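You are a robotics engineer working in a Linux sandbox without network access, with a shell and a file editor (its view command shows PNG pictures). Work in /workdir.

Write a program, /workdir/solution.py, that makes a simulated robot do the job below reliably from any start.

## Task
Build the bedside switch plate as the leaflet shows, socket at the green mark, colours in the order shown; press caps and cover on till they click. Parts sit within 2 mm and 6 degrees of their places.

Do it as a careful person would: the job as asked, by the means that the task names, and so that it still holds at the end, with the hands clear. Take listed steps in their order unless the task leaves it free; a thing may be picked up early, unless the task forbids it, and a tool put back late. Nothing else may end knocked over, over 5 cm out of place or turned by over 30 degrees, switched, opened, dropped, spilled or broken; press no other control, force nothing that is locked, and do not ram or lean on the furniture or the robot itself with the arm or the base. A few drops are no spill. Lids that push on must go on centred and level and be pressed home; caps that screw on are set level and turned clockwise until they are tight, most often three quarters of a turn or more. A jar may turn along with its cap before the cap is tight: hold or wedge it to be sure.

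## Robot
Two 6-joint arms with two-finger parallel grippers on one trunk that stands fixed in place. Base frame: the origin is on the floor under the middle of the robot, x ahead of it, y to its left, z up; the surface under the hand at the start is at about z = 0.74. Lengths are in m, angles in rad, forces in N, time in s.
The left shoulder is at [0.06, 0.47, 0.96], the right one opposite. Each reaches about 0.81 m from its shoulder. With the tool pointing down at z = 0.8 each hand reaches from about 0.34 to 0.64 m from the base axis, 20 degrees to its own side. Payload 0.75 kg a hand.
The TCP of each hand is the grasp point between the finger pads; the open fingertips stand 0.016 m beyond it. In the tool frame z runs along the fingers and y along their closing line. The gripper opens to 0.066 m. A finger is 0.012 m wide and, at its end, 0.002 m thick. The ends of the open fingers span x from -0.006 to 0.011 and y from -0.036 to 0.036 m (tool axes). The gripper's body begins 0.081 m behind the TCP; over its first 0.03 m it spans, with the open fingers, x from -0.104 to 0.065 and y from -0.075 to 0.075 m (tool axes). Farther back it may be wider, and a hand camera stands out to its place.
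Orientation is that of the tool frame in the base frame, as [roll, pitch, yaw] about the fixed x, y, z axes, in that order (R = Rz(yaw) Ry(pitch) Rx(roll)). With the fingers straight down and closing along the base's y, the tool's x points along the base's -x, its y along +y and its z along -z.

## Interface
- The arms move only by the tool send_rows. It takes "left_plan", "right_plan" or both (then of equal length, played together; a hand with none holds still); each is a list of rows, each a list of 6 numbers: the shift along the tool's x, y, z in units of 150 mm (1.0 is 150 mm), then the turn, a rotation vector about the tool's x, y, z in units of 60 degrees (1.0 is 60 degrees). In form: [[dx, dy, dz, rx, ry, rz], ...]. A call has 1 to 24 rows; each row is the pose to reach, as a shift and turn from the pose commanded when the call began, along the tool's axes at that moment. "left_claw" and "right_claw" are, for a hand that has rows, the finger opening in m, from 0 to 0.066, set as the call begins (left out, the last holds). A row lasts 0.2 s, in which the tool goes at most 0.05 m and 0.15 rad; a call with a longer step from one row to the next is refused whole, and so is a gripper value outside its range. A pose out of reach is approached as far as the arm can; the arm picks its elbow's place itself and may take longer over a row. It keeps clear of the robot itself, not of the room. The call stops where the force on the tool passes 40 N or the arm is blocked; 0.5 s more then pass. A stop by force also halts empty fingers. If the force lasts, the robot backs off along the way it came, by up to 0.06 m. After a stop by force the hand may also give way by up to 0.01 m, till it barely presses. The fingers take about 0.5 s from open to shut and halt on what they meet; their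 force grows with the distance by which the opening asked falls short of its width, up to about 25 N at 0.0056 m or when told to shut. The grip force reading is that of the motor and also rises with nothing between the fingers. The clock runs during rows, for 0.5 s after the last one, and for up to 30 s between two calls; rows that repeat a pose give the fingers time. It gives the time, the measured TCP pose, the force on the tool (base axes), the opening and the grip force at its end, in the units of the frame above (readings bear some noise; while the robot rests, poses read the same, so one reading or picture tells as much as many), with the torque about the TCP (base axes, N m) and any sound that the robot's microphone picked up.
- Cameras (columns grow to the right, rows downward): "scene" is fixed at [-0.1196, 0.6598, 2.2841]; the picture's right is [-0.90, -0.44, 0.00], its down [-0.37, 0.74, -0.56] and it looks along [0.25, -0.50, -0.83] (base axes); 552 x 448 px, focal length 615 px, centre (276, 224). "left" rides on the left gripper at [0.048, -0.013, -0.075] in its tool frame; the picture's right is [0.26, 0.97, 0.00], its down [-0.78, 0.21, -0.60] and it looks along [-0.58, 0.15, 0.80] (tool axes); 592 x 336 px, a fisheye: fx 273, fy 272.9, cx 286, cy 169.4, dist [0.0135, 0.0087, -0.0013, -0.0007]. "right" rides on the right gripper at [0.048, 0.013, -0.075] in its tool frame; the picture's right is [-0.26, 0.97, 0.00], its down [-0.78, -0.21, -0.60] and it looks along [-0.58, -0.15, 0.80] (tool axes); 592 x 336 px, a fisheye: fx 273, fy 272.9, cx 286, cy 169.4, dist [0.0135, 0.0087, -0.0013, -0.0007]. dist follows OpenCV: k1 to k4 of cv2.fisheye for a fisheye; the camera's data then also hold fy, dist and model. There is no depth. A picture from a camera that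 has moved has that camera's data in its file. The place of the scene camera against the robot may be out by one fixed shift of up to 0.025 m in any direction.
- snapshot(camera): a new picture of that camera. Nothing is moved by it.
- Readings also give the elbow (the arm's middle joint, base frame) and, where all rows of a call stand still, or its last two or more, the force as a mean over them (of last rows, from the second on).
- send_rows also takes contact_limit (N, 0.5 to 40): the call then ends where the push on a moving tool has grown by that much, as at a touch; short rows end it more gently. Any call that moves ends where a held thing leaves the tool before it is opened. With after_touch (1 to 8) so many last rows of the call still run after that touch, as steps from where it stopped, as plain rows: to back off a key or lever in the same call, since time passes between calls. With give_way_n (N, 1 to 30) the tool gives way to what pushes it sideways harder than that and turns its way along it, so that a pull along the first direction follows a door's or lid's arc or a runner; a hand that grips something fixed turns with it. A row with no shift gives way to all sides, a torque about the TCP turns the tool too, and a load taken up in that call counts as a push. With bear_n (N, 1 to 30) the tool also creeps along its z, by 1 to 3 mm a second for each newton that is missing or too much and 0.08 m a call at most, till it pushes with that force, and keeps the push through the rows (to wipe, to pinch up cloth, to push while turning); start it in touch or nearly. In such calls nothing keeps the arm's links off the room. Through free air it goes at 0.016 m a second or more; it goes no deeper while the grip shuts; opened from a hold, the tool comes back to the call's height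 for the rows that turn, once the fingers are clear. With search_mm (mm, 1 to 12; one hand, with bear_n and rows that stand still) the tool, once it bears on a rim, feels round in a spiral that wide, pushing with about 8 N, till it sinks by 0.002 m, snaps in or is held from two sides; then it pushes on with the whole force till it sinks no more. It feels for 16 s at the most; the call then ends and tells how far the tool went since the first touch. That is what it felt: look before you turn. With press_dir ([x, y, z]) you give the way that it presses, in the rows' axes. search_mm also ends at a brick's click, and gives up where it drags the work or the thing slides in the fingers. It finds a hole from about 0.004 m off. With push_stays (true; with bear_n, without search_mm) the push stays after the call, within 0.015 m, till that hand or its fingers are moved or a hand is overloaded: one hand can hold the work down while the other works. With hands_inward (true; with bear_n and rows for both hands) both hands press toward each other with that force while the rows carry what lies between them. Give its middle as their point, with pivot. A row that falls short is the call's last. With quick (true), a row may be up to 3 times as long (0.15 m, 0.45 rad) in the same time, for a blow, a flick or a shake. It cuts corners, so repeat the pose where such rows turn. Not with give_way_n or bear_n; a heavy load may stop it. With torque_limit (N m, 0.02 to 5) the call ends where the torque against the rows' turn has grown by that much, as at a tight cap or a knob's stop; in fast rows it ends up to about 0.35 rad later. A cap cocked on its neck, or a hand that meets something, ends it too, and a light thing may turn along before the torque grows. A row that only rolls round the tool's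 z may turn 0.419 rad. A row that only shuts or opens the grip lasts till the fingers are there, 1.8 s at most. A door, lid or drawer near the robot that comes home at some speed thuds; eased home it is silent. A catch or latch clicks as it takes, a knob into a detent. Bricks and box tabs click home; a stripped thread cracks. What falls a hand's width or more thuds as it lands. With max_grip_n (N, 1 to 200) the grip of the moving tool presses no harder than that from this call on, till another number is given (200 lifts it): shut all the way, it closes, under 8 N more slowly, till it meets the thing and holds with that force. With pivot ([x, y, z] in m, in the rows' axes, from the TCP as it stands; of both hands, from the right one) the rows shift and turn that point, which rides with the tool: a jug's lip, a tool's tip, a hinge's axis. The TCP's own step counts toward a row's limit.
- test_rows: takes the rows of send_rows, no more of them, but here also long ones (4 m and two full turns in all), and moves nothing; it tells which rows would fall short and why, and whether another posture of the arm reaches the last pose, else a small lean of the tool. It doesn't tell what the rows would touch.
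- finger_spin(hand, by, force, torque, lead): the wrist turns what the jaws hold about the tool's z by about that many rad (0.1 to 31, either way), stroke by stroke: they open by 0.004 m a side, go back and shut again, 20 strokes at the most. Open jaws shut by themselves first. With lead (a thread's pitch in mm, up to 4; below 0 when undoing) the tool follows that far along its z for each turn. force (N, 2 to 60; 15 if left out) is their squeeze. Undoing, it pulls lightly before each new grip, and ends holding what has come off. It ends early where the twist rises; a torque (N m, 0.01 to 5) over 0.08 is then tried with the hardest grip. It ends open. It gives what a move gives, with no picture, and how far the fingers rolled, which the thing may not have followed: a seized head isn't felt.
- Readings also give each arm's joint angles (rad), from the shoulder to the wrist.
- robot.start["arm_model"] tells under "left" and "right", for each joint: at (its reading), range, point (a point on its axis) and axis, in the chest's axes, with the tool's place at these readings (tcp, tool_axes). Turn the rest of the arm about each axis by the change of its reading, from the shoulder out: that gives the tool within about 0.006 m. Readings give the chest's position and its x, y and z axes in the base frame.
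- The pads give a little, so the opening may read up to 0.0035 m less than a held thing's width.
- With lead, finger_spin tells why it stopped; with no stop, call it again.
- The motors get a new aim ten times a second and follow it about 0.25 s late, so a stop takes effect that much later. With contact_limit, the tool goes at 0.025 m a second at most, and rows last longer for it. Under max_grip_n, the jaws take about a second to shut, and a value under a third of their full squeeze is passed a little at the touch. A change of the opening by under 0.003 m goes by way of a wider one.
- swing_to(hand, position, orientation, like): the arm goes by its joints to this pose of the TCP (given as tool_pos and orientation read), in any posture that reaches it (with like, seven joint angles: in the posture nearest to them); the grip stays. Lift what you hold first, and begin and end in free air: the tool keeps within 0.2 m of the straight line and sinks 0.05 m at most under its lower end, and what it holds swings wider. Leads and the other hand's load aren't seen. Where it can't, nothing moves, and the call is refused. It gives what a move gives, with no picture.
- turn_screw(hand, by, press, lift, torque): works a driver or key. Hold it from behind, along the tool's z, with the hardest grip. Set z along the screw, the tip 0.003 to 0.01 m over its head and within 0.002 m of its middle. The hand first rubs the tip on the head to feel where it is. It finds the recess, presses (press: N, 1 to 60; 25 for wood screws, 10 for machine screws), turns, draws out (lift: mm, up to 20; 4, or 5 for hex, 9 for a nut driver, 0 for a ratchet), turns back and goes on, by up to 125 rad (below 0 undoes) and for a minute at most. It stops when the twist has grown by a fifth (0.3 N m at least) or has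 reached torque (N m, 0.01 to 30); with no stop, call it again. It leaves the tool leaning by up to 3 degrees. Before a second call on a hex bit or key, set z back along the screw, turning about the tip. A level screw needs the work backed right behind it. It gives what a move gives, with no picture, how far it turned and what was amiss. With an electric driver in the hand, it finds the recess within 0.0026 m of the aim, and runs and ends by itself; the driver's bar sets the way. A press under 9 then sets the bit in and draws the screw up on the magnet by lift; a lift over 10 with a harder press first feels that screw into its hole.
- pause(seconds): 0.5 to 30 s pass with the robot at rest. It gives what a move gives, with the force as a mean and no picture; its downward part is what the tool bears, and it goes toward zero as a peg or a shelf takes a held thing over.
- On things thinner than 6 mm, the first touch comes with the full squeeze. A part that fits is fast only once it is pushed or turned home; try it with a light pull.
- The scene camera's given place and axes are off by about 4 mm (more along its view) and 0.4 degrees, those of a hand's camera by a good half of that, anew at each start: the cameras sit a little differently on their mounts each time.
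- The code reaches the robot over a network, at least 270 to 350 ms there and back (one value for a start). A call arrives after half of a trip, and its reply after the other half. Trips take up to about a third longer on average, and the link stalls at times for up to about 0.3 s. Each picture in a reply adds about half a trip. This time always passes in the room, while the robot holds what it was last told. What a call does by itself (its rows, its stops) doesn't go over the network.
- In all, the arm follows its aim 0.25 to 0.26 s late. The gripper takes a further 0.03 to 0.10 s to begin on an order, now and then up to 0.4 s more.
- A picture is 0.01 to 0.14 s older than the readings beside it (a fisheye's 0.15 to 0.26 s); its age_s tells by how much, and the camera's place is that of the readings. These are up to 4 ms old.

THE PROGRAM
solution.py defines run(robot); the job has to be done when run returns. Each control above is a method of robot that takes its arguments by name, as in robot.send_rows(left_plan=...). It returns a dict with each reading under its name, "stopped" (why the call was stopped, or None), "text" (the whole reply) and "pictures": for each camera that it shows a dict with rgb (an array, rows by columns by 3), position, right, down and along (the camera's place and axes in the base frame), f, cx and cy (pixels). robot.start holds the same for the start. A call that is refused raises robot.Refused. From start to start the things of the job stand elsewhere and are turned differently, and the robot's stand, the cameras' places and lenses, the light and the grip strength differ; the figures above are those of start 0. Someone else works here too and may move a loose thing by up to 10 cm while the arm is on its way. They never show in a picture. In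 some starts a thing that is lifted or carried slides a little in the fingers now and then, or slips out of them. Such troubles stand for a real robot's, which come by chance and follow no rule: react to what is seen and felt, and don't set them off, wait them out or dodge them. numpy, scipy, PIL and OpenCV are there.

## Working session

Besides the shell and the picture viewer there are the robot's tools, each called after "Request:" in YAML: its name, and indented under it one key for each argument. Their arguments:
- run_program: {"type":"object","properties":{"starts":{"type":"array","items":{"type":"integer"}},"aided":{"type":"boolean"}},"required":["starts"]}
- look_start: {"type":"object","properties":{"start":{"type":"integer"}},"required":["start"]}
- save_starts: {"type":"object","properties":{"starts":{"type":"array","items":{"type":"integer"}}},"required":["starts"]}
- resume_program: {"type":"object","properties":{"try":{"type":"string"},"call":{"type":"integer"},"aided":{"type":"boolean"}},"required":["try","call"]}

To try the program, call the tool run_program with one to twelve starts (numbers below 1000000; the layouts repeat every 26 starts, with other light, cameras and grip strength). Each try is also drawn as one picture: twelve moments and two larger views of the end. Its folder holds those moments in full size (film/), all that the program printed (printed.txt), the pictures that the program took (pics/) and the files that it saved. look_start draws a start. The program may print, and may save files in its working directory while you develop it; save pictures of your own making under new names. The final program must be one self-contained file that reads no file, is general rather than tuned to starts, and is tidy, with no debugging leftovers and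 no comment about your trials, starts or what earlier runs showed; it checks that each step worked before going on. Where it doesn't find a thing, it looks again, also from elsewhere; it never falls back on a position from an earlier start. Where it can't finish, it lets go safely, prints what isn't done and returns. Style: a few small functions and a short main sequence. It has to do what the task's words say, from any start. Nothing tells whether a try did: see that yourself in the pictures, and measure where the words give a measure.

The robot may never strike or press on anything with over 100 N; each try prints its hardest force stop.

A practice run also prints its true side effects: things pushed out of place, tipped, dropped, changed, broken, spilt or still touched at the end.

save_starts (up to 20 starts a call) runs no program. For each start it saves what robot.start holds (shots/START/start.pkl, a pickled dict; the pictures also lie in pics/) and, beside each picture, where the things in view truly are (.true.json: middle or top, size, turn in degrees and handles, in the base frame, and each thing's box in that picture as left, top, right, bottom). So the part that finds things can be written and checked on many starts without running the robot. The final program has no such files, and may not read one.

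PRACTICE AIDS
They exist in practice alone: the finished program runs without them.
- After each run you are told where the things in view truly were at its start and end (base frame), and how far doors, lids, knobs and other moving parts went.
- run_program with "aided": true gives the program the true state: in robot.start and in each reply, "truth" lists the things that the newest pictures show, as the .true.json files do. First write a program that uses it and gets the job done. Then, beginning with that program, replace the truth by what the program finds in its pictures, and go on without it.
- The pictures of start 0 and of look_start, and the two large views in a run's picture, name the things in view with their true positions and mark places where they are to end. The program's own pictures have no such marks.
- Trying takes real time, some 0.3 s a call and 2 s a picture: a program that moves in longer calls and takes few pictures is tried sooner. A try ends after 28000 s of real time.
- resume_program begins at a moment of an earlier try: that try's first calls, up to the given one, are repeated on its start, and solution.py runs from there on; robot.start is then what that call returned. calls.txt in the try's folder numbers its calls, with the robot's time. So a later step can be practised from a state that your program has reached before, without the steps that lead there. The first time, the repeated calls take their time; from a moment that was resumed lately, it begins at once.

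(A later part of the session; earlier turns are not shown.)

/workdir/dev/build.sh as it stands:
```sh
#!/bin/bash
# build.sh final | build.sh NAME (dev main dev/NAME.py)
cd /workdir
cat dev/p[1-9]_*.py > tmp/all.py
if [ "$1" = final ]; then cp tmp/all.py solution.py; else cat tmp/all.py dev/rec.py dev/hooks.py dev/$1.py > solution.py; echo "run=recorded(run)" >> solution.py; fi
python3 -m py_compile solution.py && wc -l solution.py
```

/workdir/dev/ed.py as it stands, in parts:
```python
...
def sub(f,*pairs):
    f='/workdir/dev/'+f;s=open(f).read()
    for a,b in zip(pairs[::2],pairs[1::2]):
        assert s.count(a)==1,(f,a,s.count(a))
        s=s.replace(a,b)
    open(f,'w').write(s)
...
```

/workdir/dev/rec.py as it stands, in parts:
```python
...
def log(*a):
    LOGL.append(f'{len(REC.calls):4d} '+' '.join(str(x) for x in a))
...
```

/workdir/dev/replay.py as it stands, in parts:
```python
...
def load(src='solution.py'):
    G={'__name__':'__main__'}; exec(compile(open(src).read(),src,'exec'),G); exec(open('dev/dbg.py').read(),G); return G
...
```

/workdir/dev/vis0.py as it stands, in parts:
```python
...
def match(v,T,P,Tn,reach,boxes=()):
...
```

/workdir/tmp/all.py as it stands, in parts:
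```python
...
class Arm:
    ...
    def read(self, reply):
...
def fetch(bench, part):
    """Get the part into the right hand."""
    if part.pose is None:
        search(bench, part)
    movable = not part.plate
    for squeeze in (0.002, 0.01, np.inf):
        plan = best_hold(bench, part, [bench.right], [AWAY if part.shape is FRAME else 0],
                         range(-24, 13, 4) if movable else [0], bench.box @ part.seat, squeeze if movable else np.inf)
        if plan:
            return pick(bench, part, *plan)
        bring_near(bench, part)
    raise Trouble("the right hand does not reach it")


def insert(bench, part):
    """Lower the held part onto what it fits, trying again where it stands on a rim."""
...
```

```bash
cd /workdir && cat dev/ed.py | head -30 && cat > tmp/e.py <<'EOF'
import sys;sys.path.insert(0,'dev')
from ed import *
sub('p6_job','''    movable = not part.plate
    for squeeze''','''    movable, mouth = not part.plate, bench.box @ part.seat @ part.entry
    for squeeze''','''[0], bench.box @ part.seat, squeeze if''','''[0], mouth, squeeze if''')
EOF
python3 tmp/e.py; dev/build.sh m3; time (seq 0 19|xargs -P2 -n2 python3 tmp/dry.py | sort -n | cut -c1-220)
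```

```text
import re
def sub(f,*pairs):
    f='/workdir/dev/'+f;s=open(f).read()
    for a,b in zip(pairs[::2],pairs[1::2]):
        assert s.count(a)==1,(f,a,s.count(a))
        s=s.replace(a,b)
    open(f,'w').write(s)
def func(f,name,new):
    f='/workdir/dev/'+f;s=open(f).read()
    i=re.search(r'^def %s\('%name,s,re.M).start();k=s.index('\n',i)+1;m=re.search(r'^\S',s[k:],re.M)
    j=len(s) if m is None else k+m.start()
    open(f,'w').write(s[:i]+(new.strip('\n')+'\n\n\n' if new else '')+s[j:])
1343 solution.py
0 31s cl47@1 16 r0 l40 r0 r0 l0 r0 r0 l0 r0 r0 l10 r0 r0 l5 r0 r0 l5 r0 r0 l25 r0 r0 r0 r0 r0 r12 r8 r0 r0 r0 []
1 31s cl20@8 16 r0 l45 r0 r0 r5 r0 r0 l0 r0 r0 l0 l0 r0 l0 l0 r0 l0 l0 r0 l20 r0 r0 r12 r4 r0 r0 r0 r0 r0 r0 []
2 31s cl26@6 16 r0 l20 r0 r0 r0 r0 r0 l0 l0 r0 l0 l0 r0 l0 l0 r0 l25 r0 r0 l10 r0 r0 r0 r0 r0 r0 r24 r0 r0 r0 []
3 32s cl59@1 16 r0 l55 r0 r12 r20 r0 r4 l25 r0 r0 l25 r0 r0 l25 r0 r0 l25 r0 r0 l35 r0 r0 r12 r0 r0 r0 r16 r0 r0 r0 []
4 31s cl39@6 16 r0 l15 r0 r0 l0 r0 r0 l0 l0 r0 l0 l0 r0 l0 l0 r0 l45 r0 r0 r25 r0 r0 r0 r0 r0 r8 r8 r0 r0 r0 []
5 30s cl57@8 16 r0 l0 r0 r0 r15 r0 r0 l0 r0 r0 l5 r0 r0 l10 r0 r0 l10 r0 r0 r25 r0 r0 r0 r0 r0 r4 r4 r0 r0 r0 []
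6 32s cl24@12 16 r0 l40 r0 r0 l0 r0 r0 l0 l0 r0 l0 r0 r0 l0 l0 r0 l0 l0 r0 r25 r0 r0 r0 r12 r0 r0 r25 r0 r0 r0 r0 []
7 30s cl22@12 16 r0 l30 r0 r0 r5 r0 r0 l0 r0 r0 l0 l0 r0 l0 l0 r0 l25 r0 r0 l30 r0 r0 r0 r0 r0 r0 r8 r0 r0 r0 []
8 30s cl14@6 16 r0 l0 l0 r0 r5 r0 r0 l0 l0 r0 l0 l0 r0 l0 l0 r0 l45 r0 r0 l35 r0 r0 r4 r4 r0 r0 r12 r0 r0 r0 []
9 30s cl39@10 16 r0 l50 r0 r0 r10 r0 r0 l0 l0 r0 l0 l0 r0 l0 l0 r0 l25 r0 r0 l45 r0 r0 r0 r12 r0 r12 r0 r0 r0 r0 []
10 30s cl13@12 16 r0 l15 r0 r0 r20 r0 r0 l0 r0 r0 l0 l0 r0 l5 r0 r0 l35 r0 r0 l0 r0 r0 r0 r0 r0 r0 r10 r0 r0 r0 r0 []
11 30s cl25@8 16 r0 l45 r0 r0 r10 r0 r0 l0 r0 r0 l10 r0 r0 l5 r0 r0 l30 r0 r0 l30 r0 r0 r12 r0 r0 r12 r0 r0 r0 r0 []
12 31s cl25@8 16 r0 l25 r0 r12 r20 r0 r4 l25 r0 r0 l20 r0 r0 l25 r0 r0 l20 r0 r0 l45 r0 r0 r25 r12 r0 r0 r4 r0 r0 r0 r0 []
13 30s cl41@10 16 r0 l10 l0 r0 r10 r0 r0 l0 l0 r0 l0 l0 r0 l0 l0 r0 l0 l0 r0 l30 r0 r0 r0 r0 r0 r4 r24 r0 r0 r0 []
14 34s cl4@12 16 r0 l45 r0 r0 l20 r0 r0 r10 r0 r0 l0 r0 r0 l0 r0 r0 l30 r0 r0 r45 r0 r0 r15 r0 r0 r0 r4 r0 r0 r0 r0 r0 []
15 31s cl20@10 16 r0 l25 r0 r0 r5 r0 r0 l0 r0 r0 l5 r0 r0 l5 r0 r0 l0 r0 r0 l45 r0 r0 r4 r0 r8 r0 r0 r0 r0 r0 []
16 30s cl22@8 16 r0 l15 r0 r0 r10 r0 r0 l0 r0 r0 l5 r0 r0 l5 r0 r0 l10 r0 r0 r25 r0 r0 r0 r0 r0 r0 r24 r0 r0 r0 []
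17 30s cl42@10 16 r0 l20 r0 r0 r0 r0 r0 l0 l0 r0 l0 l0 r0 l0 l0 r0 l0 l0 r0 r20 r0 r0 r0 r0 r0 r12 r0 r0 r0 r0 []
18 30s cl26@8 16 r0 l35 r0 r0 r0 r0 r0 l0 r0 r0 l0 l0 r0 l0 l0 r0 l0 l0 r0 r15 r0 r0 r0 r8 r0 r0 r0 r0 r0 r0 []
19 30s cl39@10 16 r0 l15 l0 r0 r10 r0 r0 l0 r0 r0 l0 l0 r0 l0 l0 r0 l30 r0 r0 r25 r0 r0 r0 r4 r0 r0 r8 r0 r0 r0 []Traceback (most recent call last):
  File "/workdir/tmp/e.py", line 3, in <module>
    sub('p6_job','''    movable = not part.plate
    ~~~^^^^^^^^^^^^^^^^^^^^^^^^^^^^^^^^^^^^^^^^^
        for squeeze''','''    movable, mouth = not part.plate, bench.box @ part.seat @ part.entry
        ^^^^^^^^^^^^^^^^^^^^^^^^^^^^^^^^^^^^^^^^^^^^^^^^^^^^^^^^^^^^^^^^^^^^^^^^^^^^^^^^^^^^^^^^^
        for squeeze''','''[0], bench.box @ part.seat, squeeze if''','''[0], mouth, squeeze if''')
        ^^^^^^^^^^^^^^^^^^^^^^^^^^^^^^^^^^^^^^^^^^^^^^^^^^^^^^^^^^^^^^^^^^^^^^^^^^^^^^^^^^^^^^^^^
  File "/workdir/dev/ed.py", line 3, in sub
    f='/workdir/dev/'+f;s=open(f).read()
                          ~~~~^^^
FileNotFoundError: [Errno 2] No such file or directory: '/workdir/dev/p6_job'

real	5m16.757s
user	10m15.800s
sys	0m7.608s
```

```bash
cd /workdir && sed -i "s/'p6_job'/'p6_job.py'/" tmp/e.py && python3 tmp/e.py && dev/build.sh m3 && time (echo 0 1 3 8 9 14|xargs -P2 -n3 python3 tmp/dry.py | sort -n | cut -c1-220)
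```

```text
1343 solution.py
0 19s cl47@1 16 r0 l40 r0 l0 r0 r12 l10 r0 l5 r0 l5 r0 l25 r0 r0 r0 r0 r12 r8 r0 r0 r0 []
1 21s cl20@8 16 r0 l45 r0 r8 l0 r0 l0 r0 l0 r0 l0 r0 l20 r0 r12 r4 r0 r0 r0 r0 r0 r0 []
3 24s cl59@1 16 r0 l55 r12 r20 r4 l25 r0 l25 r0 l25 r0 l25 r0 l35 r0 r12 r0 r0 r0 r16 r0 r0 r0 []
8 19s cl14@6 16 r0 l0 r0 r8 l0 r0 l0 r0 l0 r0 l45 r0 l35 r0 r8 r4 r0 r0 r12 r0 r0 r0 []
9 21s cl39@10 16 r0 l50 r0 r8 l0 r0 l0 r0 l0 r0 l25 r0 l45 r0 r0 r12 r0 r12 r0 r0 r0 r0 []
14 26s cl4@12 16 r0 l45 r0 l20 r0 r8 l0 r0 l0 r0 l30 r0 r45 r0 r15 r0 r0 r0 r4 r0 r0 r0 r0 r0 []
real	1m8.062s
user	2m10.831s
sys	0m1.616s
```

Request:
run_program:
  starts: [82,87,78,80]
  aided: true

```text
start 82: the program ran to its end; ended at 1498 s after 749 calls; force stops 0; side effects: none; picture: runs/022_start82/film.png
truly, at the start (base frame, m): grid frame middle [0.286, -0.027, 0.754], turned -92.0 degrees; wide socket module middle [0.518, 0.069, 0.757], turned -88.0 degrees; pilot lamp module middle [0.511, -0.002, 0.757], turned -89.0 degrees; switch module middle [0.432, 0.012, 0.757], turned -70.0 degrees; switch module middle [0.387, 0.068, 0.757], turned -96.0 degrees; switch module middle [0.45, 0.107, 0.757], turned -95.0 degrees; switch module middle [0.385, 0.165, 0.757], turned -54.0 degrees; switch module middle [0.625, 0.033, 0.757], turned -64.0 degrees; socket face middle [0.528, -0.485, 0.746], turned -90.0 degrees; orange lens middle [0.435, -0.437, 0.746], turned -63.0 degrees; red rocker middle [0.432, -0.489, 0.746], turned -90.0 degrees; black rocker middle [0.495, -0.376, 0.746], turned -111.0 degrees; white rocker middle [0.3, -0.489, 0.746], turned -88.0 degrees; blue rocker middle [0.446, -0.552, 0.746], turned -104.0 degrees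; black rocker middle [0.433, -0.354, 0.746], turned -94.0 degrees; cover plate middle [0.318, -0.312, 0.757], turned -97.0 degrees
truly, at the end (base frame, m): grid frame middle [0.486, -0.189, 0.794], turned -90.0 degrees; pilot lamp module middle [0.486, -0.267, 0.79], turned -90.0 degrees; switch module middle [0.486, -0.245, 0.79], turned -90.0 degrees; switch module middle [0.486, -0.222, 0.79], turned -90.0 degrees; switch module middle [0.486, -0.156, 0.79], turned -90.0 degrees; switch module middle [0.486, -0.2, 0.79], turned -90.0 degrees; switch module middle [0.485, -0.178, 0.79], turned -90.0 degrees; socket face middle [0.486, -0.122, 0.805], turned -90.0 degrees; orange lens middle [0.486, -0.267, 0.805], turned -90.0 degrees; red rocker middle [0.486, -0.156, 0.805], turned -90.0 degrees; black rocker middle [0.485, -0.178, 0.805], turned -90.0 degrees; white rocker middle [0.486, -0.2, 0.805], turned -90.0 degrees; blue rocker middle [0.486, -0.222, 0.805], turned -90.0 degrees; black rocker middle [0.486, -0.245, 0.805], turned -90.0 degrees; cover plate middle [0.485, -0.19, 0.802], turned -90.0 degrees; blue dispenser pump head middle [0.405, 0.32, 0.896], slid to -0.0 (shut 0.0, open 0.011)
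truly, parts that move: blue dispenser pump head slides from 0 (shut) to 11 (open) mm: -0 at the start, -0 to -0 on the way, -0 at the end

start 87: the program ran to its end; ended at 412 s after 174 calls; force stops 0; side effects: none; picture: runs/022_start87/film.png
truly, at the start (base frame, m): grid frame middle [0.302, -0.027, 0.754], turned -83.0 degrees; wide socket module middle [0.627, -0.011, 0.757], turned -116.0 degrees; pilot lamp module middle [0.547, -0.009, 0.757], turned -83.0 degrees; switch module middle [0.424, -0.003, 0.757], turned -85.0 degrees; switch module middle [0.424, 0.076, 0.757], turned -66.0 degrees; switch module middle [0.432, 0.168, 0.757], turned -121.0 degrees; switch module middle [0.311, 0.147, 0.757], turned -74.0 degrees; switch module middle [0.63, 0.14, 0.757], turned -102.0 degrees; socket face middle [0.515, -0.473, 0.746], turned -67.0 degrees; orange lens middle [0.405, -0.465, 0.746], turned -79.0 degrees; red rocker middle [0.449, -0.562, 0.746], turned -76.0 degrees; black rocker middle [0.542, -0.409, 0.746], turned -95.0 degrees; white rocker middle [0.27, -0.496, 0.746], turned -92.0 degrees; blue rocker middle [0.382, -0.529, 0.746], turned -120.0 degrees; black rocker middle [0.437, -0.361, 0.746], turned -103.0 degrees; cover plate middle [0.308, -0.321, 0.757], turned -88.0 degrees
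truly, at the end (base frame, m): grid frame middle [0.485, -0.19, 0.794], turned -90.0 degrees; wide socket module middle [0.485, -0.123, 0.79], turned -90.0 degrees; pilot lamp module middle [0.554, -0.003, 0.757], turned -82.0 degrees; switch module middle [0.424, -0.003, 0.757], turned -85.0 degrees; switch module middle [0.424, 0.076, 0.757], turned -66.0 degrees; switch module middle [0.432, 0.168, 0.757], turned -121.0 degrees; switch module middle [0.633, 0.123, 0.757], turned -129.0 degrees; socket face middle [0.515, -0.473, 0.746], turned -67.0 degrees; orange lens middle [0.405, -0.465, 0.746], turned -79.0 degrees; red rocker middle [0.449, -0.562, 0.746], turned -76.0 degrees; black rocker middle [0.542, -0.409, 0.746], turned -95.0 degrees; white rocker middle [0.27, -0.496, 0.746], turned -92.0 degrees; blue rocker middle [0.382, -0.529, 0.746], turned -120.0 degrees; black rocker middle [0.437, -0.361, 0.746], turned -103.0 degrees; cover plate middle [0.308, -0.321, 0.757], turned -88.0 degrees; blue dispenser pump head middle [0.405, 0.32, 0.896], slid to -0.0 (shut 0.0, open 0.011)
truly, parts that move: blue dispenser pump head slides from 0 (shut) to 11 (open) mm: -0 at the start, -0 to -0 on the way, -0 at the end
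Not fitted: switch module, switch module, switch module, switch module, switch module, lamp module, socket face, red rocker, black rocker, white rocker, blue rocker, black rocker, orange lens, cover plate (it is not where it was seen).

start 78: the program ran to its end; ended at 1273 s after 645 calls; force stops 1, the hardest at 44 N; side effects: none; picture: runs/022_start78/film.png
truly, at the start (base frame, m): grid frame middle [0.321, -0.034, 0.754], turned -89.0 degrees; wide socket module middle [0.576, -0.003, 0.757], turned -110.0 degrees; pilot lamp module middle [0.507, -0.001, 0.757], turned -91.0 degrees; switch module middle [0.486, 0.063, 0.757], turned -85.0 degrees; switch module middle [0.423, 0.041, 0.757], turned -85.0 degrees; switch module middle [0.435, 0.176, 0.757], turned -83.0 degrees; switch module middle [0.366, 0.131, 0.757], turned -49.0 degrees; switch module middle [0.511, 0.136, 0.757], turned -89.0 degrees; socket face middle [0.488, -0.482, 0.746], turned -101.0 degrees; orange lens middle [0.42, -0.453, 0.746], turned -91.0 degrees; red rocker middle [0.407, -0.535, 0.746], turned -84.0 degrees; black rocker middle [0.488, -0.427, 0.746], turned -97.0 degrees; white rocker middle [0.263, -0.499, 0.746], turned -116.0 degrees; blue rocker middle [0.536, -0.553, 0.746], turned -100.0 degrees; black rocker middle [0.428, -0.372, 0.746], turned -124.0 degrees; cover plate middle [0.324, -0.332, 0.757], turned -92.0 degrees
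truly, at the end (base frame, m): grid frame middle [0.485, -0.19, 0.794], turned -90.0 degrees; wide socket module middle [0.486, -0.122, 0.79], turned -90.0 degrees; pilot lamp module middle [0.485, -0.267, 0.79], turned -90.0 degrees; switch module middle [0.485, -0.245, 0.79], turned -90.0 degrees; switch module middle [0.485, -0.156, 0.79], turned -90.0 degrees; switch module middle [0.485, -0.223, 0.79], turned -90.0 degrees; switch module middle [0.485, -0.178, 0.79], turned -90.0 degrees; switch module middle [0.485, -0.2, 0.79], turned -90.0 degrees; socket face middle [0.486, -0.122, 0.805], turned -90.0 degrees; orange lens middle [0.485, -0.267, 0.805], turned -90.0 degrees; red rocker middle [0.485, -0.156, 0.805], turned -90.0 degrees; black rocker middle [0.489, -0.221, 0.817], turned 90.0 degrees; white rocker middle [0.485, -0.2, 0.805], turned -90.0 degrees; blue rocker middle [0.485, -0.223, 0.805], turned -90.0 degrees; black rocker middle [0.485, -0.245, 0.805], turned -89.0 degrees; cover plate middle [0.485, -0.19, 0.802], turned -90.0 degrees
truly, parts that move: blue dispenser pump head slides from 0 (shut) to 11 (open) mm: -0 at the start, -0 to -0 on the way, -0 at the end; black dispenser pump head slides from 0 (shut) to 11 (open) mm: -0 at the start, -0 to -0 on the way, -0 at the end; green dispenser pump head slides from 0 (shut) to 11 (open) mm: -0 at the start, -0 to -0 on the way, -0 at the end

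start 80: the program ran to its end; ended at 1243 s after 640 calls; force stops 0; side effects: none; picture: runs/022_start80/film.png
truly, at the start (base frame, m): grid frame middle [0.308, -0.065, 0.754], turned -87.0 degrees; wide socket module middle [0.509, 0.1, 0.757], turned -92.0 degrees; pilot lamp module middle [0.492, 0.039, 0.757], turned -51.0 degrees; switch module middle [0.423, -0.026, 0.757], turned -79.0 degrees; switch module middle [0.41, 0.059, 0.757], turned -82.0 degrees; switch module middle [0.41, 0.146, 0.757], turned -106.0 degrees; switch module middle [0.347, 0.146, 0.757], turned -81.0 degrees; switch module middle [0.614, 0.165, 0.757], turned -84.0 degrees; socket face middle [0.597, -0.476, 0.746], turned -110.0 degrees; orange lens middle [0.451, -0.45, 0.746], turned -65.0 degrees; red rocker middle [0.528, -0.496, 0.746], turned -85.0 degrees; black rocker middle [0.521, -0.384, 0.746], turned -104.0 degrees; white rocker middle [0.401, -0.531, 0.746], turned -118.0 degrees; blue rocker middle [0.517, -0.587, 0.746], turned -98.0 degrees; black rocker middle [0.407, -0.366, 0.746], turned -95.0 degrees; cover plate middle [0.309, -0.342, 0.757], turned -93.0 degrees
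truly, at the end (base frame, m): grid frame middle [0.485, -0.189, 0.794], turned -90.0 degrees; wide socket module middle [0.485, -0.123, 0.79], turned -90.0 degrees; pilot lamp module middle [0.486, -0.267, 0.79], turned -89.0 degrees; switch module middle [0.485, -0.178, 0.79], turned -90.0 degrees; switch module middle [0.486, -0.244, 0.79], turned -90.0 degrees; switch module middle [0.485, -0.2, 0.79], turned -90.0 degrees; switch module middle [0.486, -0.222, 0.79], turned -90.0 degrees; switch module middle [0.485, -0.156, 0.79], turned -90.0 degrees; socket face middle [0.485, -0.123, 0.805], turned -90.0 degrees; orange lens middle [0.486, -0.267, 0.805], turned -89.0 degrees; red rocker middle [0.485, -0.156, 0.805], turned -90.0 degrees; black rocker middle [0.485, -0.178, 0.805], turned -90.0 degrees; white rocker middle [0.485, -0.2, 0.805], turned -90.0 degrees; blue rocker middle [0.486, -0.222, 0.805], turned -89.0 degrees; black rocker middle [0.486, -0.244, 0.805], turned -90.0 degrees; cover plate middle [0.485, -0.19, 0.802], turned -90.0 degrees
truly, parts that move: blue dispenser pump head slides from 0 (shut) to 11 (open) mm: -0 at the start, -0 to -0 on the way, -0 at the end
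```

```bash
cd /workdir; cat tmp/s.py | head -40; cat tmp/v.sh; python3 tmp/s.py runs/022_* | cut -c1-260 | grep -E '==|!!|pop|(t[0-9]+.*){7}|cover' | head -70
```

```text
# compact summary of runs: per pick one line
import sys,re,numpy as np
for d in sys.argv[1:]:
    print('==',d);line='';low=1
    for l in open(d+'/dev.txt'):
        m=re.match(r' *(\d+) (\w+) ?(.*)',l)
        if not m:
            if 'Error' in l: line+=' '+l.strip()[:150]
            continue
        n,k,r=m.groups()
        v=[np.array(x.split(),float) for x in re.findall(r'\[([-0-9. ]+)\]',r)]
        if k=='PICK':
            print(line);w=r.split(' [')[0].split();line=f'{n} {w[0][:5]}{w[1][:1].upper()} {w[-1][0]}{np.degrees(np.arccos(-v[1][2])):.0f}'
        elif k in('locate','track','check_seated') and v:
            q=float(r.split()[0]);big=np.abs(v[0][:3]).max()>(4 if k=='locate' else 1.9) or np.abs(v[0][3:]).max()>2.5
            line+=' '+k[0]+f'{q*100:.0f}'+(str(np.round(v[0]).astype(int).tolist()).replace(' ','') if big else '')
        elif k=='TEXT': line+=' <'+re.sub(r"[\[\]']|heard: ",'',r)[:110]+'>'
        elif k=='TROUBLE': line+=' !!'+r[:80]
        elif k=='SURVEY': line+=f' SURVEY({len(v)})'
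        elif k=='NOTE': line+=' {'+r[:150]+'}'
    print(line)
#!/bin/bash
sed -E 's/(cal [a-z]+ [0-9.]+ \[[^]]*\]).*/\1/; s/-?\b0\.0\b/0/g; s/\b0\././g' $1/dev.txt | grep -E '^ *[0-9]+ ' | grep -v "TEXT \['stops so far[^']*'\]" | cut -c1-${2:-200}
== runs/022_start78
508 coverP r0 l83 l86 t89 t82 t82 t77 <pop> c72[4,6,13,-13,2,-1] c69[5,-3,7,0,3,0] c67[0,-1,3,0,0,1] <snap> {p011} <pop, pop> {p003} {p003} <snap, snap> <pop> {p011} <snap> <stopped in row 10 (right hand): the force on the tool passed its limit at 44 N (the re
== runs/022_start80
95 sockeM r0 l71 l67 t60 t58 t61 t65 t65 t63 t63 t66 t63 t65 t61 t60 t62 t62 t63 t59 t59 t65 {p011}
196 switcM r4 l70 l67 t77 t71 t73 t77 t73 t77 t77 t77 t76 t77 t75 t75 {p011}
294 switcM r0 l77 l73 t77 t73 t75 t71 t74 t72 t73 t75 {p011}
556 coverP r0 l86 l89 t87 t86 t85 t84 c72[2,-1,4,1,1,0] c73[1,-1,4,1,1,1] c69[2,-1,4,1,2,2] c71[2,-1,4,0,2,2] c69[0,-1,4,0,0,2] !!it does not lie in its place {recover} c71[2,-1,4,0,2,2] c70[1,-1,4,0,1,2] c69[2,-1,4,0,1,2] c71[0,-1,3,0,0,2] c70[1,0,3,0,1,1] <s
== runs/022_start82
59 gridF r0 !!it is not where it was seen l85[23,3,-1,0,0,-1] {recover}
254 switcM r0 !!it is not where it was seen l27[7,33,0,0,0,-5] {recover} SURVEY(11)
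348 lampM r0 l70[7,-1,0,0,1,-1] l67 t71 t71 t71 t69 t69 t71 t72 t72 {p011}
538 coverP r0 l80 l86 t84 t72[0,0,-7,0,0,0] t77 t72 c61[-2,-1,5,4,0,0] c60[-2,1,2,0,0,0] <pop> {p005} !!it does not go home {recover} c60[-3,1,2,0,0,0] {p005} !!it does not go home {recover} c60[-4,1,2,0,0,0] {p005} !!it does not go home {recover} c60[-3,1,2,0
== runs/022_start87
123 switcM l30 l72[4,5,3,1,-1,1] l71 t45[0,0,2,0,-5,0] !!out of the left arm's reach {recover} !!out of the left arm's reach {recover}
140 switcM l39 !!it is not where it was seen l72[0,-9,-1,2,1,-70] {recover}
145 switcM l40 l75 l69 !!the fingers did not close on it {recover}
155 switcM l41 !!it is not where it was seen l61[2,6,0,-1,0,-32] {recover}
160 switcM l20 l73 l68 !!the fingers did not close on it {recover}
169 switcM l21 !!it is not where it was seen l72[-11,11,0,0,0,44]
```

```bash
cd /workdir && python3 tmp/s.py runs/022_start78 runs/022_start87 | cut -c1-900; python3 tmp/s.py runs/022_start80 runs/022_start82 | grep cover | cut -c1-1200
```

```text
== runs/022_start78
 SURVEY(8) SURVEY(16)
59 gridF r0 l86 l84 t83 t82 t85 t87 c78
80 sockeM l40 l83 l78 t76 t74
95 sockeM r0 l66 l64 t62 t58 t61 t64 {p011}
118 switcM l0 l75 l76 t76 t80
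133 switcM r0 l71 l69 t76 t70 t70 t72 {p011}
156 switcM l10 l73 l71 t65 t76
171 switcM r0 l70 l71 t74 t72 t72 t71 {p011}
194 switcM l10 l72 l71 t82 t79
209 switcM r0 l70 l71 t78 t75 t74 t75 {p011}
232 switcM l10 l72 l74 t58 t78
247 switcM r0 l75 l73 t79 t70 t70 t74 {p011}
270 switcM l0 l76 l74 t79 t78
285 switcM r0 l74 l72 t77 t73 t73 t76 t72 t76 {p011}
313 lampM l35 l80 l75 t73 t76
328 lampM r0 l72 l74 t79 t72 t71 t76 {p011}
351 sockeF r0 l71 l69 t66 t69 t62 t70 <snap> {p111}
372 redR r0 l80 l71 t71 t77 t72 t72 t76 t74 <snap> {p011}
398 blackR r0 l64 l58 t73 t78 t81 t80 <snap> {p011}
419 whiteR r8 l74 l87 t78 t89 t82 t91 <snap> {p111}
440 blueR r8 l78 l82 t79 t82 t83 t82 <snap> {p011}
461 blackR r0 l69 l70 t79 t82 t78 t77 <snap> {p011}
482 orangL r0 l87 l79 t86 t89 t87 t87 t76 t78 <snap> {p011}
508 coverP r0 l83 l86 t89 t82 t82 t77 <pop> c72[4,6,13,-13,2,-1] c69[5,-3,7,0,3,0] c67[0,-1,3,0,0,1] <snap> {p011} <pop, pop> {p003} {p003} <snap, snap> <pop> {p011} <snap> <stopped in row 10 (right hand): the force on the tool passed its limit at 44 N (the readings are from after th> !!the right arm stopped: stopped in row 10 (right hand): the force on the tool pas {recover} {p003} {p003} {p003} {p003} {p001} {p003} {p003} {p005}
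== runs/022_start87
 SURVEY(8) SURVEY(16)
59 gridF r0 l91 l88 t87 t87 t89 t90 t90[0,0,1,-3,-1,0] t88 c86
85 sockeM l55 l84 l88 t60 t80
100 sockeM r0 l75 l69 t63 t62 t65 t69 {p011}
123 switcM l30 l72[4,5,3,1,-1,1] l71 t45[0,0,2,0,-5,0] !!out of the left arm's reach {recover} !!out of the left arm's reach {recover}
140 switcM l39 !!it is not where it was seen l72[0,-9,-1,2,1,-70] {recover}
145 switcM l40 l75 l69 !!the fingers did not close on it {recover}
155 switcM l41 !!it is not where it was seen l61[2,6,0,-1,0,-32] {recover}
160 switcM l20 l73 l68 !!the fingers did not close on it {recover}
169 switcM l21 !!it is not where it was seen l72[-11,11,0,0,0,44]
556 coverP r0 l86 l89 t87 t86 t85 t84 c72[2,-1,4,1,1,0] c73[1,-1,4,1,1,1] c69[2,-1,4,1,2,2] c71[2,-1,4,0,2,2] c69[0,-1,4,0,0,2] !!it does not lie in its place {recover} c71[2,-1,4,0,2,2] c70[1,-1,4,0,1,2] c69[2,-1,4,0,1,2] c71[0,-1,3,0,0,2] c70[1,0,3,0,1,1] <snap> {p011}
59 gridF r0 !!it is not where it was seen l85[23,3,-1,0,0,-1] {recover}
254 switcM r0 !!it is not where it was seen l27[7,33,0,0,0,-5] {recover} SURVEY(11)
538 coverP r0 l80 l86 t84 t72[0,0,-7,0,0,0] t77 t72 c61[-2,-1,5,4,0,0] c60[-2,1,2,0,0,0] <pop> {p005} !!it does not go home {recover} c60[-3,1,2,0,0,0] {p005} !!it does not go home {recover} c60[-4,1,2,0,0,0] {p005} !!it does not go home {recover} c60[-3,1,2,0,0,0] {p005} !!it does not go home {recover} c61[-3,1,2,0,0,0] {p005} !!it does not go home {recover} c59[-3,1,3,3,0,0] c60[2,-1,3,0,0,0] <snap> {p011} {p003} {p003} {p003} {p003} {p003} {p003} <snap> {p011} {p005}
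```

```bash
cd /workdir && cat tmp/a2.py; tmp/v.sh runs/022_start87 170 | awk '$1>=120 && $1<=175' | grep -v ' cal ' | head -70
```

```text
import sys;sys.path.insert(0,'dev')
from data import *
ims=[];sc=float(sys.argv[2]);crop=None if sys.argv[3]=='full' else (160,70,460,336)
for a in sys.argv[4:]:
    s,c=a.split(':');c=int(c)
    r=next(records(f'runs/{sys.argv[1]}_start{s}',None,lambda r:r.call>=c))
    ims.append(draw(r.view,[([(r.part.shape,r.result[0])],[])] if r.part else [],sc,crop,text=f'{r.view.n} {r.kind}',gamma=.5))
montage(ims,int(1500//ims[0].shape[1]))
 120 move r [483.6 -115.7 847.5] miss [-.6 .3 -2.7 -.1 .5 .1] F [0 -1 -7] o50.1
 121 move r [482.5 -115.6 845.3] miss [-.7 -.3 -1.0 0 -.1 -.1] F [19 17 -2] o14.0
 122 move r [482.5 -115.6 815.3] miss [1.3 .9 10.0 .4 -.5 -.1] F [4 4 14] o14.3
 123 move r [482.5 -115.6 847.3] miss [-.2 -.5 -3.3 0 .3 -.1] F [0 0 -7] o18.3
 123 NOTE p011
 123 PICK switch module left [626 148 740 0 0 -103] z [.151 -.474 -.867] 49.09172030689375
 124 move r [375.9 -393.3 876.6] miss [4.5 1.1 7.7 .3 -1.0 0] F [13 3 -3] o66.0
 125 move l [616.0 179.5 818.5] miss [-.8 .8 -.7 .2 0 -.1] F [-21 8 3] o65.9
 126 locate .72 [3.8 5.0 2.7 .6 -.8 1.1]
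 127 move l [624.7 158.8 790.5] miss [1.0 0 .1 .1 -.2 -.1] F [-25 10 4] o65.9
 128 locate .71 [-.7 -.6 .7 .2 -.4 -.1]
 129 move l [627.5 150.0 774.0] miss [-.5 .7 -.7 .1 .1 -.1] F [-25 10 5] o65.9
 131 move l [627.5 149.7 785.3] miss [-3.9 2.3 -11.5 .8 1.1 -.3] F [17 -8 -8] o46.8
 132 track .45 [.3 -.5 1.8 -.1 -4.8 .5]
 132 TROUBLE out of the left arm's reach
 134 NOTE recover
 136 move l [623.9 152.1 810.3] miss [-3.4 1.2 -13.5 .4 1.2 -.3] F [1 -0 -8] o46.8
 137 TROUBLE out of the left arm's reach
 137 NOTE recover
 139 move l [619.6 153.4 830.4] miss [-2.4 2.0 -11.9 .7 1.1 -.1] F [4 -1 -8] o55.8
 140 PICK switch module left [625 146 743 -1 0 -72] z [.621 -.136 -.772] 40.929353802500756
 141 move l [582.8 155.9 816.5] miss [-2.0 1.1 -7.4 .3 .6 .1] F [15 -9 -8] o65.8
 142 TROUBLE it is not where it was seen
 142 locate .72 [.4 -8.6 -1.2 1.5 .8 -69.6]
 142 NOTE recover
 144 move l [580.5 156.8 844.6] miss [-1.6 .7 -7.0 .5 .6 -.1] F [0 -1 -8] o65.8
 145 PICK switch module left [617 143 742 1 -1 -141] z [.110 -.637 -.763] 40.929353802500756
 147 move l [609.2 186.9 814.9] miss [-1.0 .6 -4.0 .2 .1 -.2] F [-19 4 5] o65.8
 148 locate .75 [.3 3.5 -.1 .2 -.6 1.4]
 149 move l [614.7 162.0 788.0] miss [.4 0 -1.1 .1 .3 0] F [-23 9 5] o58.8
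 150 locate .69 [0 -.9 .5 .2 -.1 -.3]
 151 move l [616.5 150.0 773.2] miss [-.6 1.6 -.3 .4 -.3 .1] F [-21 9 7] o58.8
 152 TROUBLE the fingers did not close on it
 152 NOTE recover
 154 move l [616.8 150.5 808.3] miss [-3.6 1.5 -12.8 .4 1.1 -.1] F [21 -8 -9] o29.6
 155 PICK switch module left [618 141 743 1 -1 -140] z [.117 -.644 -.756] 40.929353802500756
 156 move l [610.1 185.4 814.8] miss [-2.7 .9 -10.3 .6 .6 -.1] F [24 -7 -6] o65.7
 157 TROUBLE it is not where it was seen
 157 locate .61 [1.6 6.5 -.4 -.6 .1 -32.0]
 157 NOTE recover
 159 move l [607.5 186.5 840.1] miss [-1.8 .9 -8.2 .3 .8 0] F [6 -2 -7] o65.7
 160 PICK switch module left [621 135 743 1 -0 -172] z [.280 -.211 -.937] 46.598336880193486
 161 move l [603.1 148.7 825.2] miss [.6 .9 -3.4 .1 .1 .2] F [-22 14 1] o65.7
 162 locate .73 [2.6 -3.3 -2.7 -.1 .5 0]
 163 move l [609.5 144.0 789.6] miss [.2 -1.0 -.6 .2 -.1 -.2] F [-7 4 5] o65.7
 164 locate .68 [.2 -.2 -.1 0 -.1 -.3]
 165 move l [615.1 140.1 770.9] miss [-1.7 .4 -1.5 .1 .2 .1] F [-25 14 3] o65.7
 166 TROUBLE the fingers did not close on it
 166 NOTE recover
 168 move l [613.7 140.4 804.2] miss [-2.5 2.1 -10.7 .7 1.2 .3] F [-3 1 -8] o28.3
 169 PICK switch module left [618 138 740 1 -0 -173] z [.285 -.209 -.935] 46.598336880193486
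 170 move l [599.4 151.6 822.3] miss [-2.3 .8 -11.3 .6 1.0 0] F [24 -14 -4] o66.0
 171 TROUBLE it is not where it was seen
 171 locate .72 [-10.6 11.4 -.1 -.3 -.4 43.8]
 172 move l [242.6 223.3 926.6] miss [-.7 1.9 3.5 -.3 -.3 -.1] F [8 -10 -2] o66.0
 173 move r [380.4 -392.2 954.3] miss [-.1 -.3 3.6 .3 -.6 0] F [2 -0 -8] o66.0
```

```bash
cd /workdir && cat tmp/c1.py; cat dev/data.py; cat dev/rec.py
```

```text
# around each check_seated of the cover: truth + moves
import sys,pickle,re
for d in sys.argv[2:]:
    st,calls=pickle.load(open(f'runs/{d}/log.pkl','rb'));D=pickle.load(open(f'runs/{d}/data.pkl','rb'));L=open(f'runs/{d}/dev.txt').read().split('\n')
    def tr(c): 
        T=calls[c-1][2]['truth'];return [(t['name'][:3],[round((a-b)*1e3) for a,b in zip(t['centre'],(.485,-.19 if t['name'][0]=='c' else -.201,.802))],t.get('tilt'),[round((a-.797)*1e3) for a in t['foot_top_z']]) for t in T if t['name'] in('cover plate','white rocker')]
    for r in [r for r in D if r['kind']=='check_seated' and r['part']==15][:int(sys.argv[1])]:
        c=r['call'];print(d,c,'before',tr(c-7),'\n   after',tr(c),[l[5:] for l in L if l.startswith('%4d check'%c)])
        print('   ',' | '.join(re.sub(r'.*miss \[(\S+ \S+ \S+).*F (\[.*\]).*',r'\1 \2',l) for l in L if ' move r' in l and c-7<int(l[:4])<c-1))
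# from data import *: program globals + records(run, kinds) with .view, .truth (pose of the part in my frame), .part
import sys;sys.path.insert(0,'/workdir/dev')
from replay import *
G=load(os.environ.get('SRC','solution.py'));globals().update({k:v for k,v in G.items() if k not in('__name__','log')})
from types import SimpleNamespace as NS
def records(d,kinds=None,test=lambda r:True):
    D=pickle.load(open(d+'/data.pkl','rb'));st,calls=pickle.load(open(d+'/log.pkl','rb'))
    snaps=[c[2] for c in calls if c[0]=='snapshot']
    files=sorted((f for f in glob.glob(d+'/pics/*.png') if '/000_' not in f),key=lambda f:int(f.split('/')[-1].split('_')[0]))
    bx=[t['centre'][0]+.08 for r in [st]+snaps for t in r.get('truth') or [] if t['name']=='blue dispenser pump head']
    TB=pose((bx[0] if bx else .485,-.19,.74),(0,0,-np.pi/2))
    for i,(r,s,f) in enumerate(zip(D,snaps,files)):
        r=NS(**r);r.i=i;r.run=d.split('start')[-1]
        if r.kind=='extra' or kinds and r.kind not in kinds: continue
        P=leaflet()
        for p,(a,b) in zip(P,r.parts): p.pose,p.seated=a,b
        r.parts=P;r.part=P[r.part] if hasattr(r,'part') else None
        if not test(r): continue
        p=dict(s['pictures'][r.side]);p['rgb']=cv2.imread(f)[:,:,::-1];r.picture=p
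        v=r.view=View(p,r.camera);v.mask_fingers(r.tool,r.opening);v.n=f'{r.run}:{r.call}'
        M=np.eye(4) if r.box is None else r.box@inv(TB)
        r.all=[];tl={}
        for t in s.get('truth') or []:
            q=[q for q in P if q.name in t['name']]
            if q and 'yaw' in t: r.all.append((q[0].name,M@pose(t['centre'],(0,0,t['yaw']*DEG))@pose((0,0,-q[0].shape.height/2))));tl[id(r.all[-1][1])]=t.get('tilt')
        if r.part: r.truth=min([a for n,a in r.all if n==r.part.name],key=lambda a:norm(gap(a,r.prior)[:3]),default=None)
        if r.part: r.tilt=tl.get(id(r.truth))
        r.bench=Bench.__new__(Bench);r.bench.parts=P;r.bench.box=r.box;r.bench.fixed=[(BOX,r.box)]
        yield r
def runs(p): return sorted(glob.glob('/workdir/runs/'+p+'/data.pkl')) and [f[:-9] for f in sorted(glob.glob('/workdir/runs/'+p+'/data.pkl'))]

def holds(d):
    seqs=[];last=None
    for r in records(d,('track','locate')):
        if r.kind=='track':
            if last!='track': seqs.append([])
            seqs[-1].append(r)
        last=r.kind
    return seqs

# ---- dev only: recorder
import pickle, traceback, time, os
U=np.r_[[1e3]*3,[57.3]*3]
def fmt(v,n=1): return '['+' '.join(f'{a:.{n}f}' for a in np.ravel(v))+']'
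LOGL=[]
def log(*a):
    LOGL.append(f'{len(REC.calls):4d} '+' '.join(str(x) for x in a))
class Rec:
    def __init__(s,robot):
        s.robot=robot; s.start=robot.start; s.Refused=robot.Refused; s.calls=[]
    def __getattr__(s,name):
        def call(**kw):
            r=getattr(s.robot,name)(**kw)
            d=dict(r); d['pictures']={c:{k:v for k,v in p.items() if k!='rgb'} for c,p in (r.get('pictures') or {}).items()}
            s.calls.append((name,kw,d))
            ex=[l for l in r['text'].split('\n') if l.strip() and not l.startswith(('left_','right_','chest','t:','stops so far','left joints allow','right joints allow'))]
            if name!='snapshot' and ex: log('TEXT',ex)
            return r
        return call
    def dump(s):
        pickle.dump((s.start,s.calls),open('log.pkl','wb')); open('dev.txt','w').write('\n'.join(LOGL)+'\n')
def recorded(main):
    def run(robot):
        global REC
        REC=Rec(robot)
        try: main(REC)
        except Exception as e: log(traceback.format_exc()); print('EXC',repr(e)[:150])
        if type(robot).__name__!='Offline': REC.dump()
    return run
def _wrap(cls,name,fn):
    orig=getattr(cls,name)
    setattr(cls,name,lambda s,*a,**k: fn(orig,s,*a,**k))
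def _cal(o,s,view,lm,*a,**k):
    t=s.tool; m=o(s,view,lm,*a,**k); log('cal',s.side,'%.2f'%m,fmt(gap(t,s.tool)*U),fmt(s.error*1e3,0)); return m
_wrap(Arm,'calibrate',_cal)
def _move(o,s,*t,**k):
    r=o(s,*t,**k); log('move',s.side[0],fmt(t[-1][:3,3]*1e3),'miss',fmt(gap(t[-1],s.tool)*U),'F',fmt(s.reply[s.side+'_contact_force'],0),'o%.1f'%(s.opening*1e3)); return r
_wrap(Arm,'move',_move)
VIEWS=[]
def _look(o,s,*a,**k):
    off=type(REC.robot).__name__=='Offline'
    if off: s.read(REC.robot.sync())
    v=o(s,*a,**k); v.n=REC.robot.i if off else len(REC.calls); v.side=s.side
    if off: VIEWS.append(v); del VIEWS[:-40]
    return v
_wrap(Arm,'look',_look)
def _align(o,s,things,centre,cov,blockers=(),*a,**k):
    r=o(s,things,centre,cov,blockers,*a,**k); M=about(centre,r[0])
    s.__dict__.setdefault('fits',[]).append(([(sh,M@f) for sh,f in things],list(blockers),s.camera,r[1],r[0])); del s.fits[:-3]; return r
_wrap(View,'align',_align)
```

```bash
cd /workdir && cat > tmp/c3.py <<'EOF'
# c3.py RUN FROM TO : moves + truth changes of things on the box (box frame, mm from seat)
import sys,pickle,re
d,a,b=sys.argv[1],int(sys.argv[2]),int(sys.argv[3])
st,calls=pickle.load(open(f'runs/{d}/log.pkl','rb'));L=open(f'runs/{d}/dev.txt').read().split('\n')
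bx=[t['centre'][0]+.08 for r in [st]+[c[2] for c in calls] for t in r.get('truth') or [] if t['name']=='blue dispenser pump head']
bx=bx[0] if bx else .485
seen=set()
for c in range(a,min(b,len(calls))+1):
    n,k,r=calls[c-1];out=[]
    for l in L:
        if l[:4].strip()==str(c) and ' cal ' not in l:
            m=re.match(r'.* move r \[(\S+) (\S+) (\S+)\] miss \[(\S+) (\S+) (\S+).*F (\[.*\]) (o\S+)',l)
            if m: v=[float(x) for x in m.groups()[:6]];out.append('mv(%.0f %.0f %.0f) miss(%.0f %.0f %.0f) F%s'%(-190-v[1],v[0]-bx*1e3,v[2]-797,-v[4],v[3],v[5],m[7]))
            else: out.append(l[5:70])
    if n=='snapshot':
        for t in r.get('truth') or []:
            if 'centre' in t and 'yaw' in t and t['centre'][2]>.78 and 'pump' not in t['name']:
                z0=.802 if 'cover' in t['name'] else .794 if 'frame' in t['name'] else .79 if 'module' in t['name'] else .805
                p=[round((-.19-t['centre'][1])*1e3),round((t['centre'][0]-bx)*1e3),round((t['centre'][2]-z0)*1e3)]
                s='%s%s y%.0f t%s'%(t['name'][:5],p,t['yaw']+90,t.get('tilt'))
                if 'cover' in t['name'] or abs(p[2])>0 or abs(p[1])>1 or t.get('tilt'): out.append(s.replace(' tNone','').replace(', ',' '))
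    if out: print(c,' | '.join(out))
EOF
python3 tmp/c3.py 022_start78 514 590 | cut -c1-210
```

```text
515 mv(144 -195 -15) miss(-2 2 1) F[-2 -2 -10]
516 track 0.89 [-0.8 -0.0 0.8 0.2 0.0 0.1]
517 mv(11 -23 72) miss(2 -4 -5) F[-13 -7 1]
518 track 0.82 [0.1 -0.4 0.1 -0.4 -0.3 -0.1] | cover[4 0 44] y0 t11
519 mv(11 -23 54) miss(-1 2 1) F[2 1 5]
520 track 0.82 [0.1 0.0 -0.2 0.1 -0.0 0.1] | cover[1 5 32] y0 t10
521 mv(11 -23 46) miss(-0 1 -1) F[-5 -1 2]
522 track 0.77 [-0.0 0.4 0.2 -0.1 0.0 -0.0] | cover[3 4 23] y0 t10
523 mv(11 -23 35) miss(-1 -1 1) F[2 1 4]
524 mv(3 -29 36) miss(2 2 -2) F[14 7 -3]
525 mv(6 -27 34) miss(-0 0 -0) F[-4 -2 -1]
526 TEXT ['heard: pop']
527 mv(6 -26 65) miss(2 -2 -8) F[-1 0 -9]
528 mv(10 -36 87) miss(-0 -1 -1) F[9 6 -2]
529 check_seated 0.72 [3.9 5.7 12.7 -13.3 1.6 -1.1] | switc[-10 2 14] y0 t32 | black[-10 10 12] y0 t32 | white[12 0 2] y0 t0 | cover[4 8 11] y-1 t13
530 mv(12 76 51) miss(-0 -0 2) F[-22 -10 -0]
531 mv(12 76 16) miss(1 -0 -1) F[-1 -1 5]
532 mv(12 54 16) miss(2 3 -0) F[21 10 -3]
533 mv(12 76 51) miss(0 0 -5) F[5 2 -6]
534 mv(10 -36 87) miss(-1 1 3) F[15 9 -2]
535 check_seated 0.69 [4.7 -3.2 7.1 -0.3 2.9 0.1] | switc[-10 -3 20] y1 t17 | black[-10 1 19] y1 t17 | white[12 -1 2] y0 t0 | cover[5 -2 6] y0 t3
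536 mv(154 2 51) miss(0 1 2) F[2 1 5]
537 mv(154 2 16) miss(0 -0 -0) F[-2 0 4]
538 mv(132 2 16) miss(4 0 -1) F[-13 -8 3]
539 mv(154 2 51) miss(1 -0 1) F[-1 0 -8]
540 mv(10 -36 87) miss(0 -0 -1) F[-11 -9 -0]
541 check_seated 0.67 [-0.4 -0.8 2.8 -0.3 0.1 0.7] | switc[-11 1 19] y0 t17 | black[-11 5 18] y0 t17 | white[12 -1 2] y-1 t0 | cover[0 0 1] y1 t0
542 mv(8 6 49) miss(0 2 -0) F[-14 -8 0]
543 TEXT ['heard: snap'] | mv(8 6 18) miss(0 1 11) F[6 1 21]
544 mv(8 6 51) miss(0 -1 -3) F[0 -0 -8] | NOTE p011
545 TEXT ['heard: pop, pop'] | mv(-58 8 53) miss(0 -1 0) F[-16 -13 -1]
546 mv(-58 8 23) miss(-0 0 10) F[5 4 20]
547 mv(-58 8 55) miss(0 0 -3) F[0 -1 -6]
548 mv(-58 8 53) miss(0 -1 0) F[19 14 -2]
549 mv(-58 8 18) miss(-1 1 15) F[-5 -5 20]
550 mv(-58 8 55) miss(0 0 -1) F[4 4 -6]
551 mv(-58 8 53) miss(0 -1 -0) F[-14 -11 -0]
552 mv(-58 8 14) miss(-1 1 19) F[-0 -0 25]
553 mv(-58 8 55) miss(-0 -0 -1) F[-0 -1 -7] | NOTE p003
554 mv(-25 7 53) miss(-1 1 2) F[18 12 -2]
555 mv(-25 7 23) miss(-1 1 10) F[5 3 19]
556 mv(-25 7 55) miss(0 -1 -1) F[-0 1 -8]
557 mv(-25 7 53) miss(-0 -0 2) F[-8 -6 2]
558 mv(-25 7 18) miss(-1 2 15) F[2 1 22]
559 mv(-25 7 55) miss(-0 1 0) F[4 3 -6]
560 mv(-25 7 53) miss(-1 -0 1) F[-10 -6 1]
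561 mv(-25 7 14) miss(-1 1 19) F[-2 -2 29]
562 mv(-25 7 55) miss(-0 0 0) F[3 2 -8] | NOTE p003
563 mv(-3 6 53) miss(-7 -2 3) F[16 15 -1]
564 TEXT ['heard: snap, snap'] | mv(-3 6 23) miss(-13 -2 10) F[3 10 12]
565 TEXT ['heard: pop'] | mv(-3 6 55) miss(-2 0 4) F[2 5 -3] | NOTE p011
566 TEXT ['heard: snap'] | mv(19 6 53) miss(2 2 2) F[13 10 -1]
567 TEXT ['stopped in row 10 (right hand): the force on the tool pass | TROUBLE the right arm stopped: stopped in row 10 (right hand): th | NOTE recover
569 mv(18 12 90) miss(-1 2 8) F[0 0 -8]
571 mv(-58 8 53) miss(0 -1 -4) F[-16 -13 0]
572 mv(-58 8 23) miss(0 -0 10) F[-2 -1 20]
573 mv(-58 8 55) miss(1 0 -4) F[-1 -0 -7]
574 mv(-58 8 53) miss(1 -1 -4) F[13 8 -4]
575 mv(-58 8 18) miss(1 -0 15) F[-0 -2 26]
576 mv(-58 8 55) miss(0 1 2) F[2 2 -6]
577 mv(-58 8 53) miss(1 -1 -5) F[-5 -3 4]
578 mv(-58 8 14) miss(0 0 19) F[-1 -2 26]
579 mv(-58 8 55) miss(-0 1 1) F[-1 -1 -7] | NOTE p003
580 mv(-25 7 53) miss(0 0 -0) F[17 13 -3]
581 mv(-25 7 23) miss(-0 1 10) F[5 4 19]
582 mv(-25 7 55) miss(-1 1 2) F[4 3 -6]
583 mv(-25 7 53) miss(-0 0 0) F[3 3 5]
584 mv(-25 7 18) miss(-1 2 15) F[2 1 24]
585 mv(-25 7 55) miss(-0 -0 -1) F[4 1 -6]
586 mv(-25 7 53) miss(-0 -0 -1) F[-15 -10 -0]
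587 mv(-25 7 14) miss(0 2 19) F[1 1 25]
588 mv(-25 7 55) miss(-0 -0 -2) F[-0 -1 -8] | NOTE p003
589 mv(-3 6 53) miss(0 -0 -1) F[17 11 -3]
590 mv(-3 6 23) miss(-1 1 7) F[5 3 17]
```

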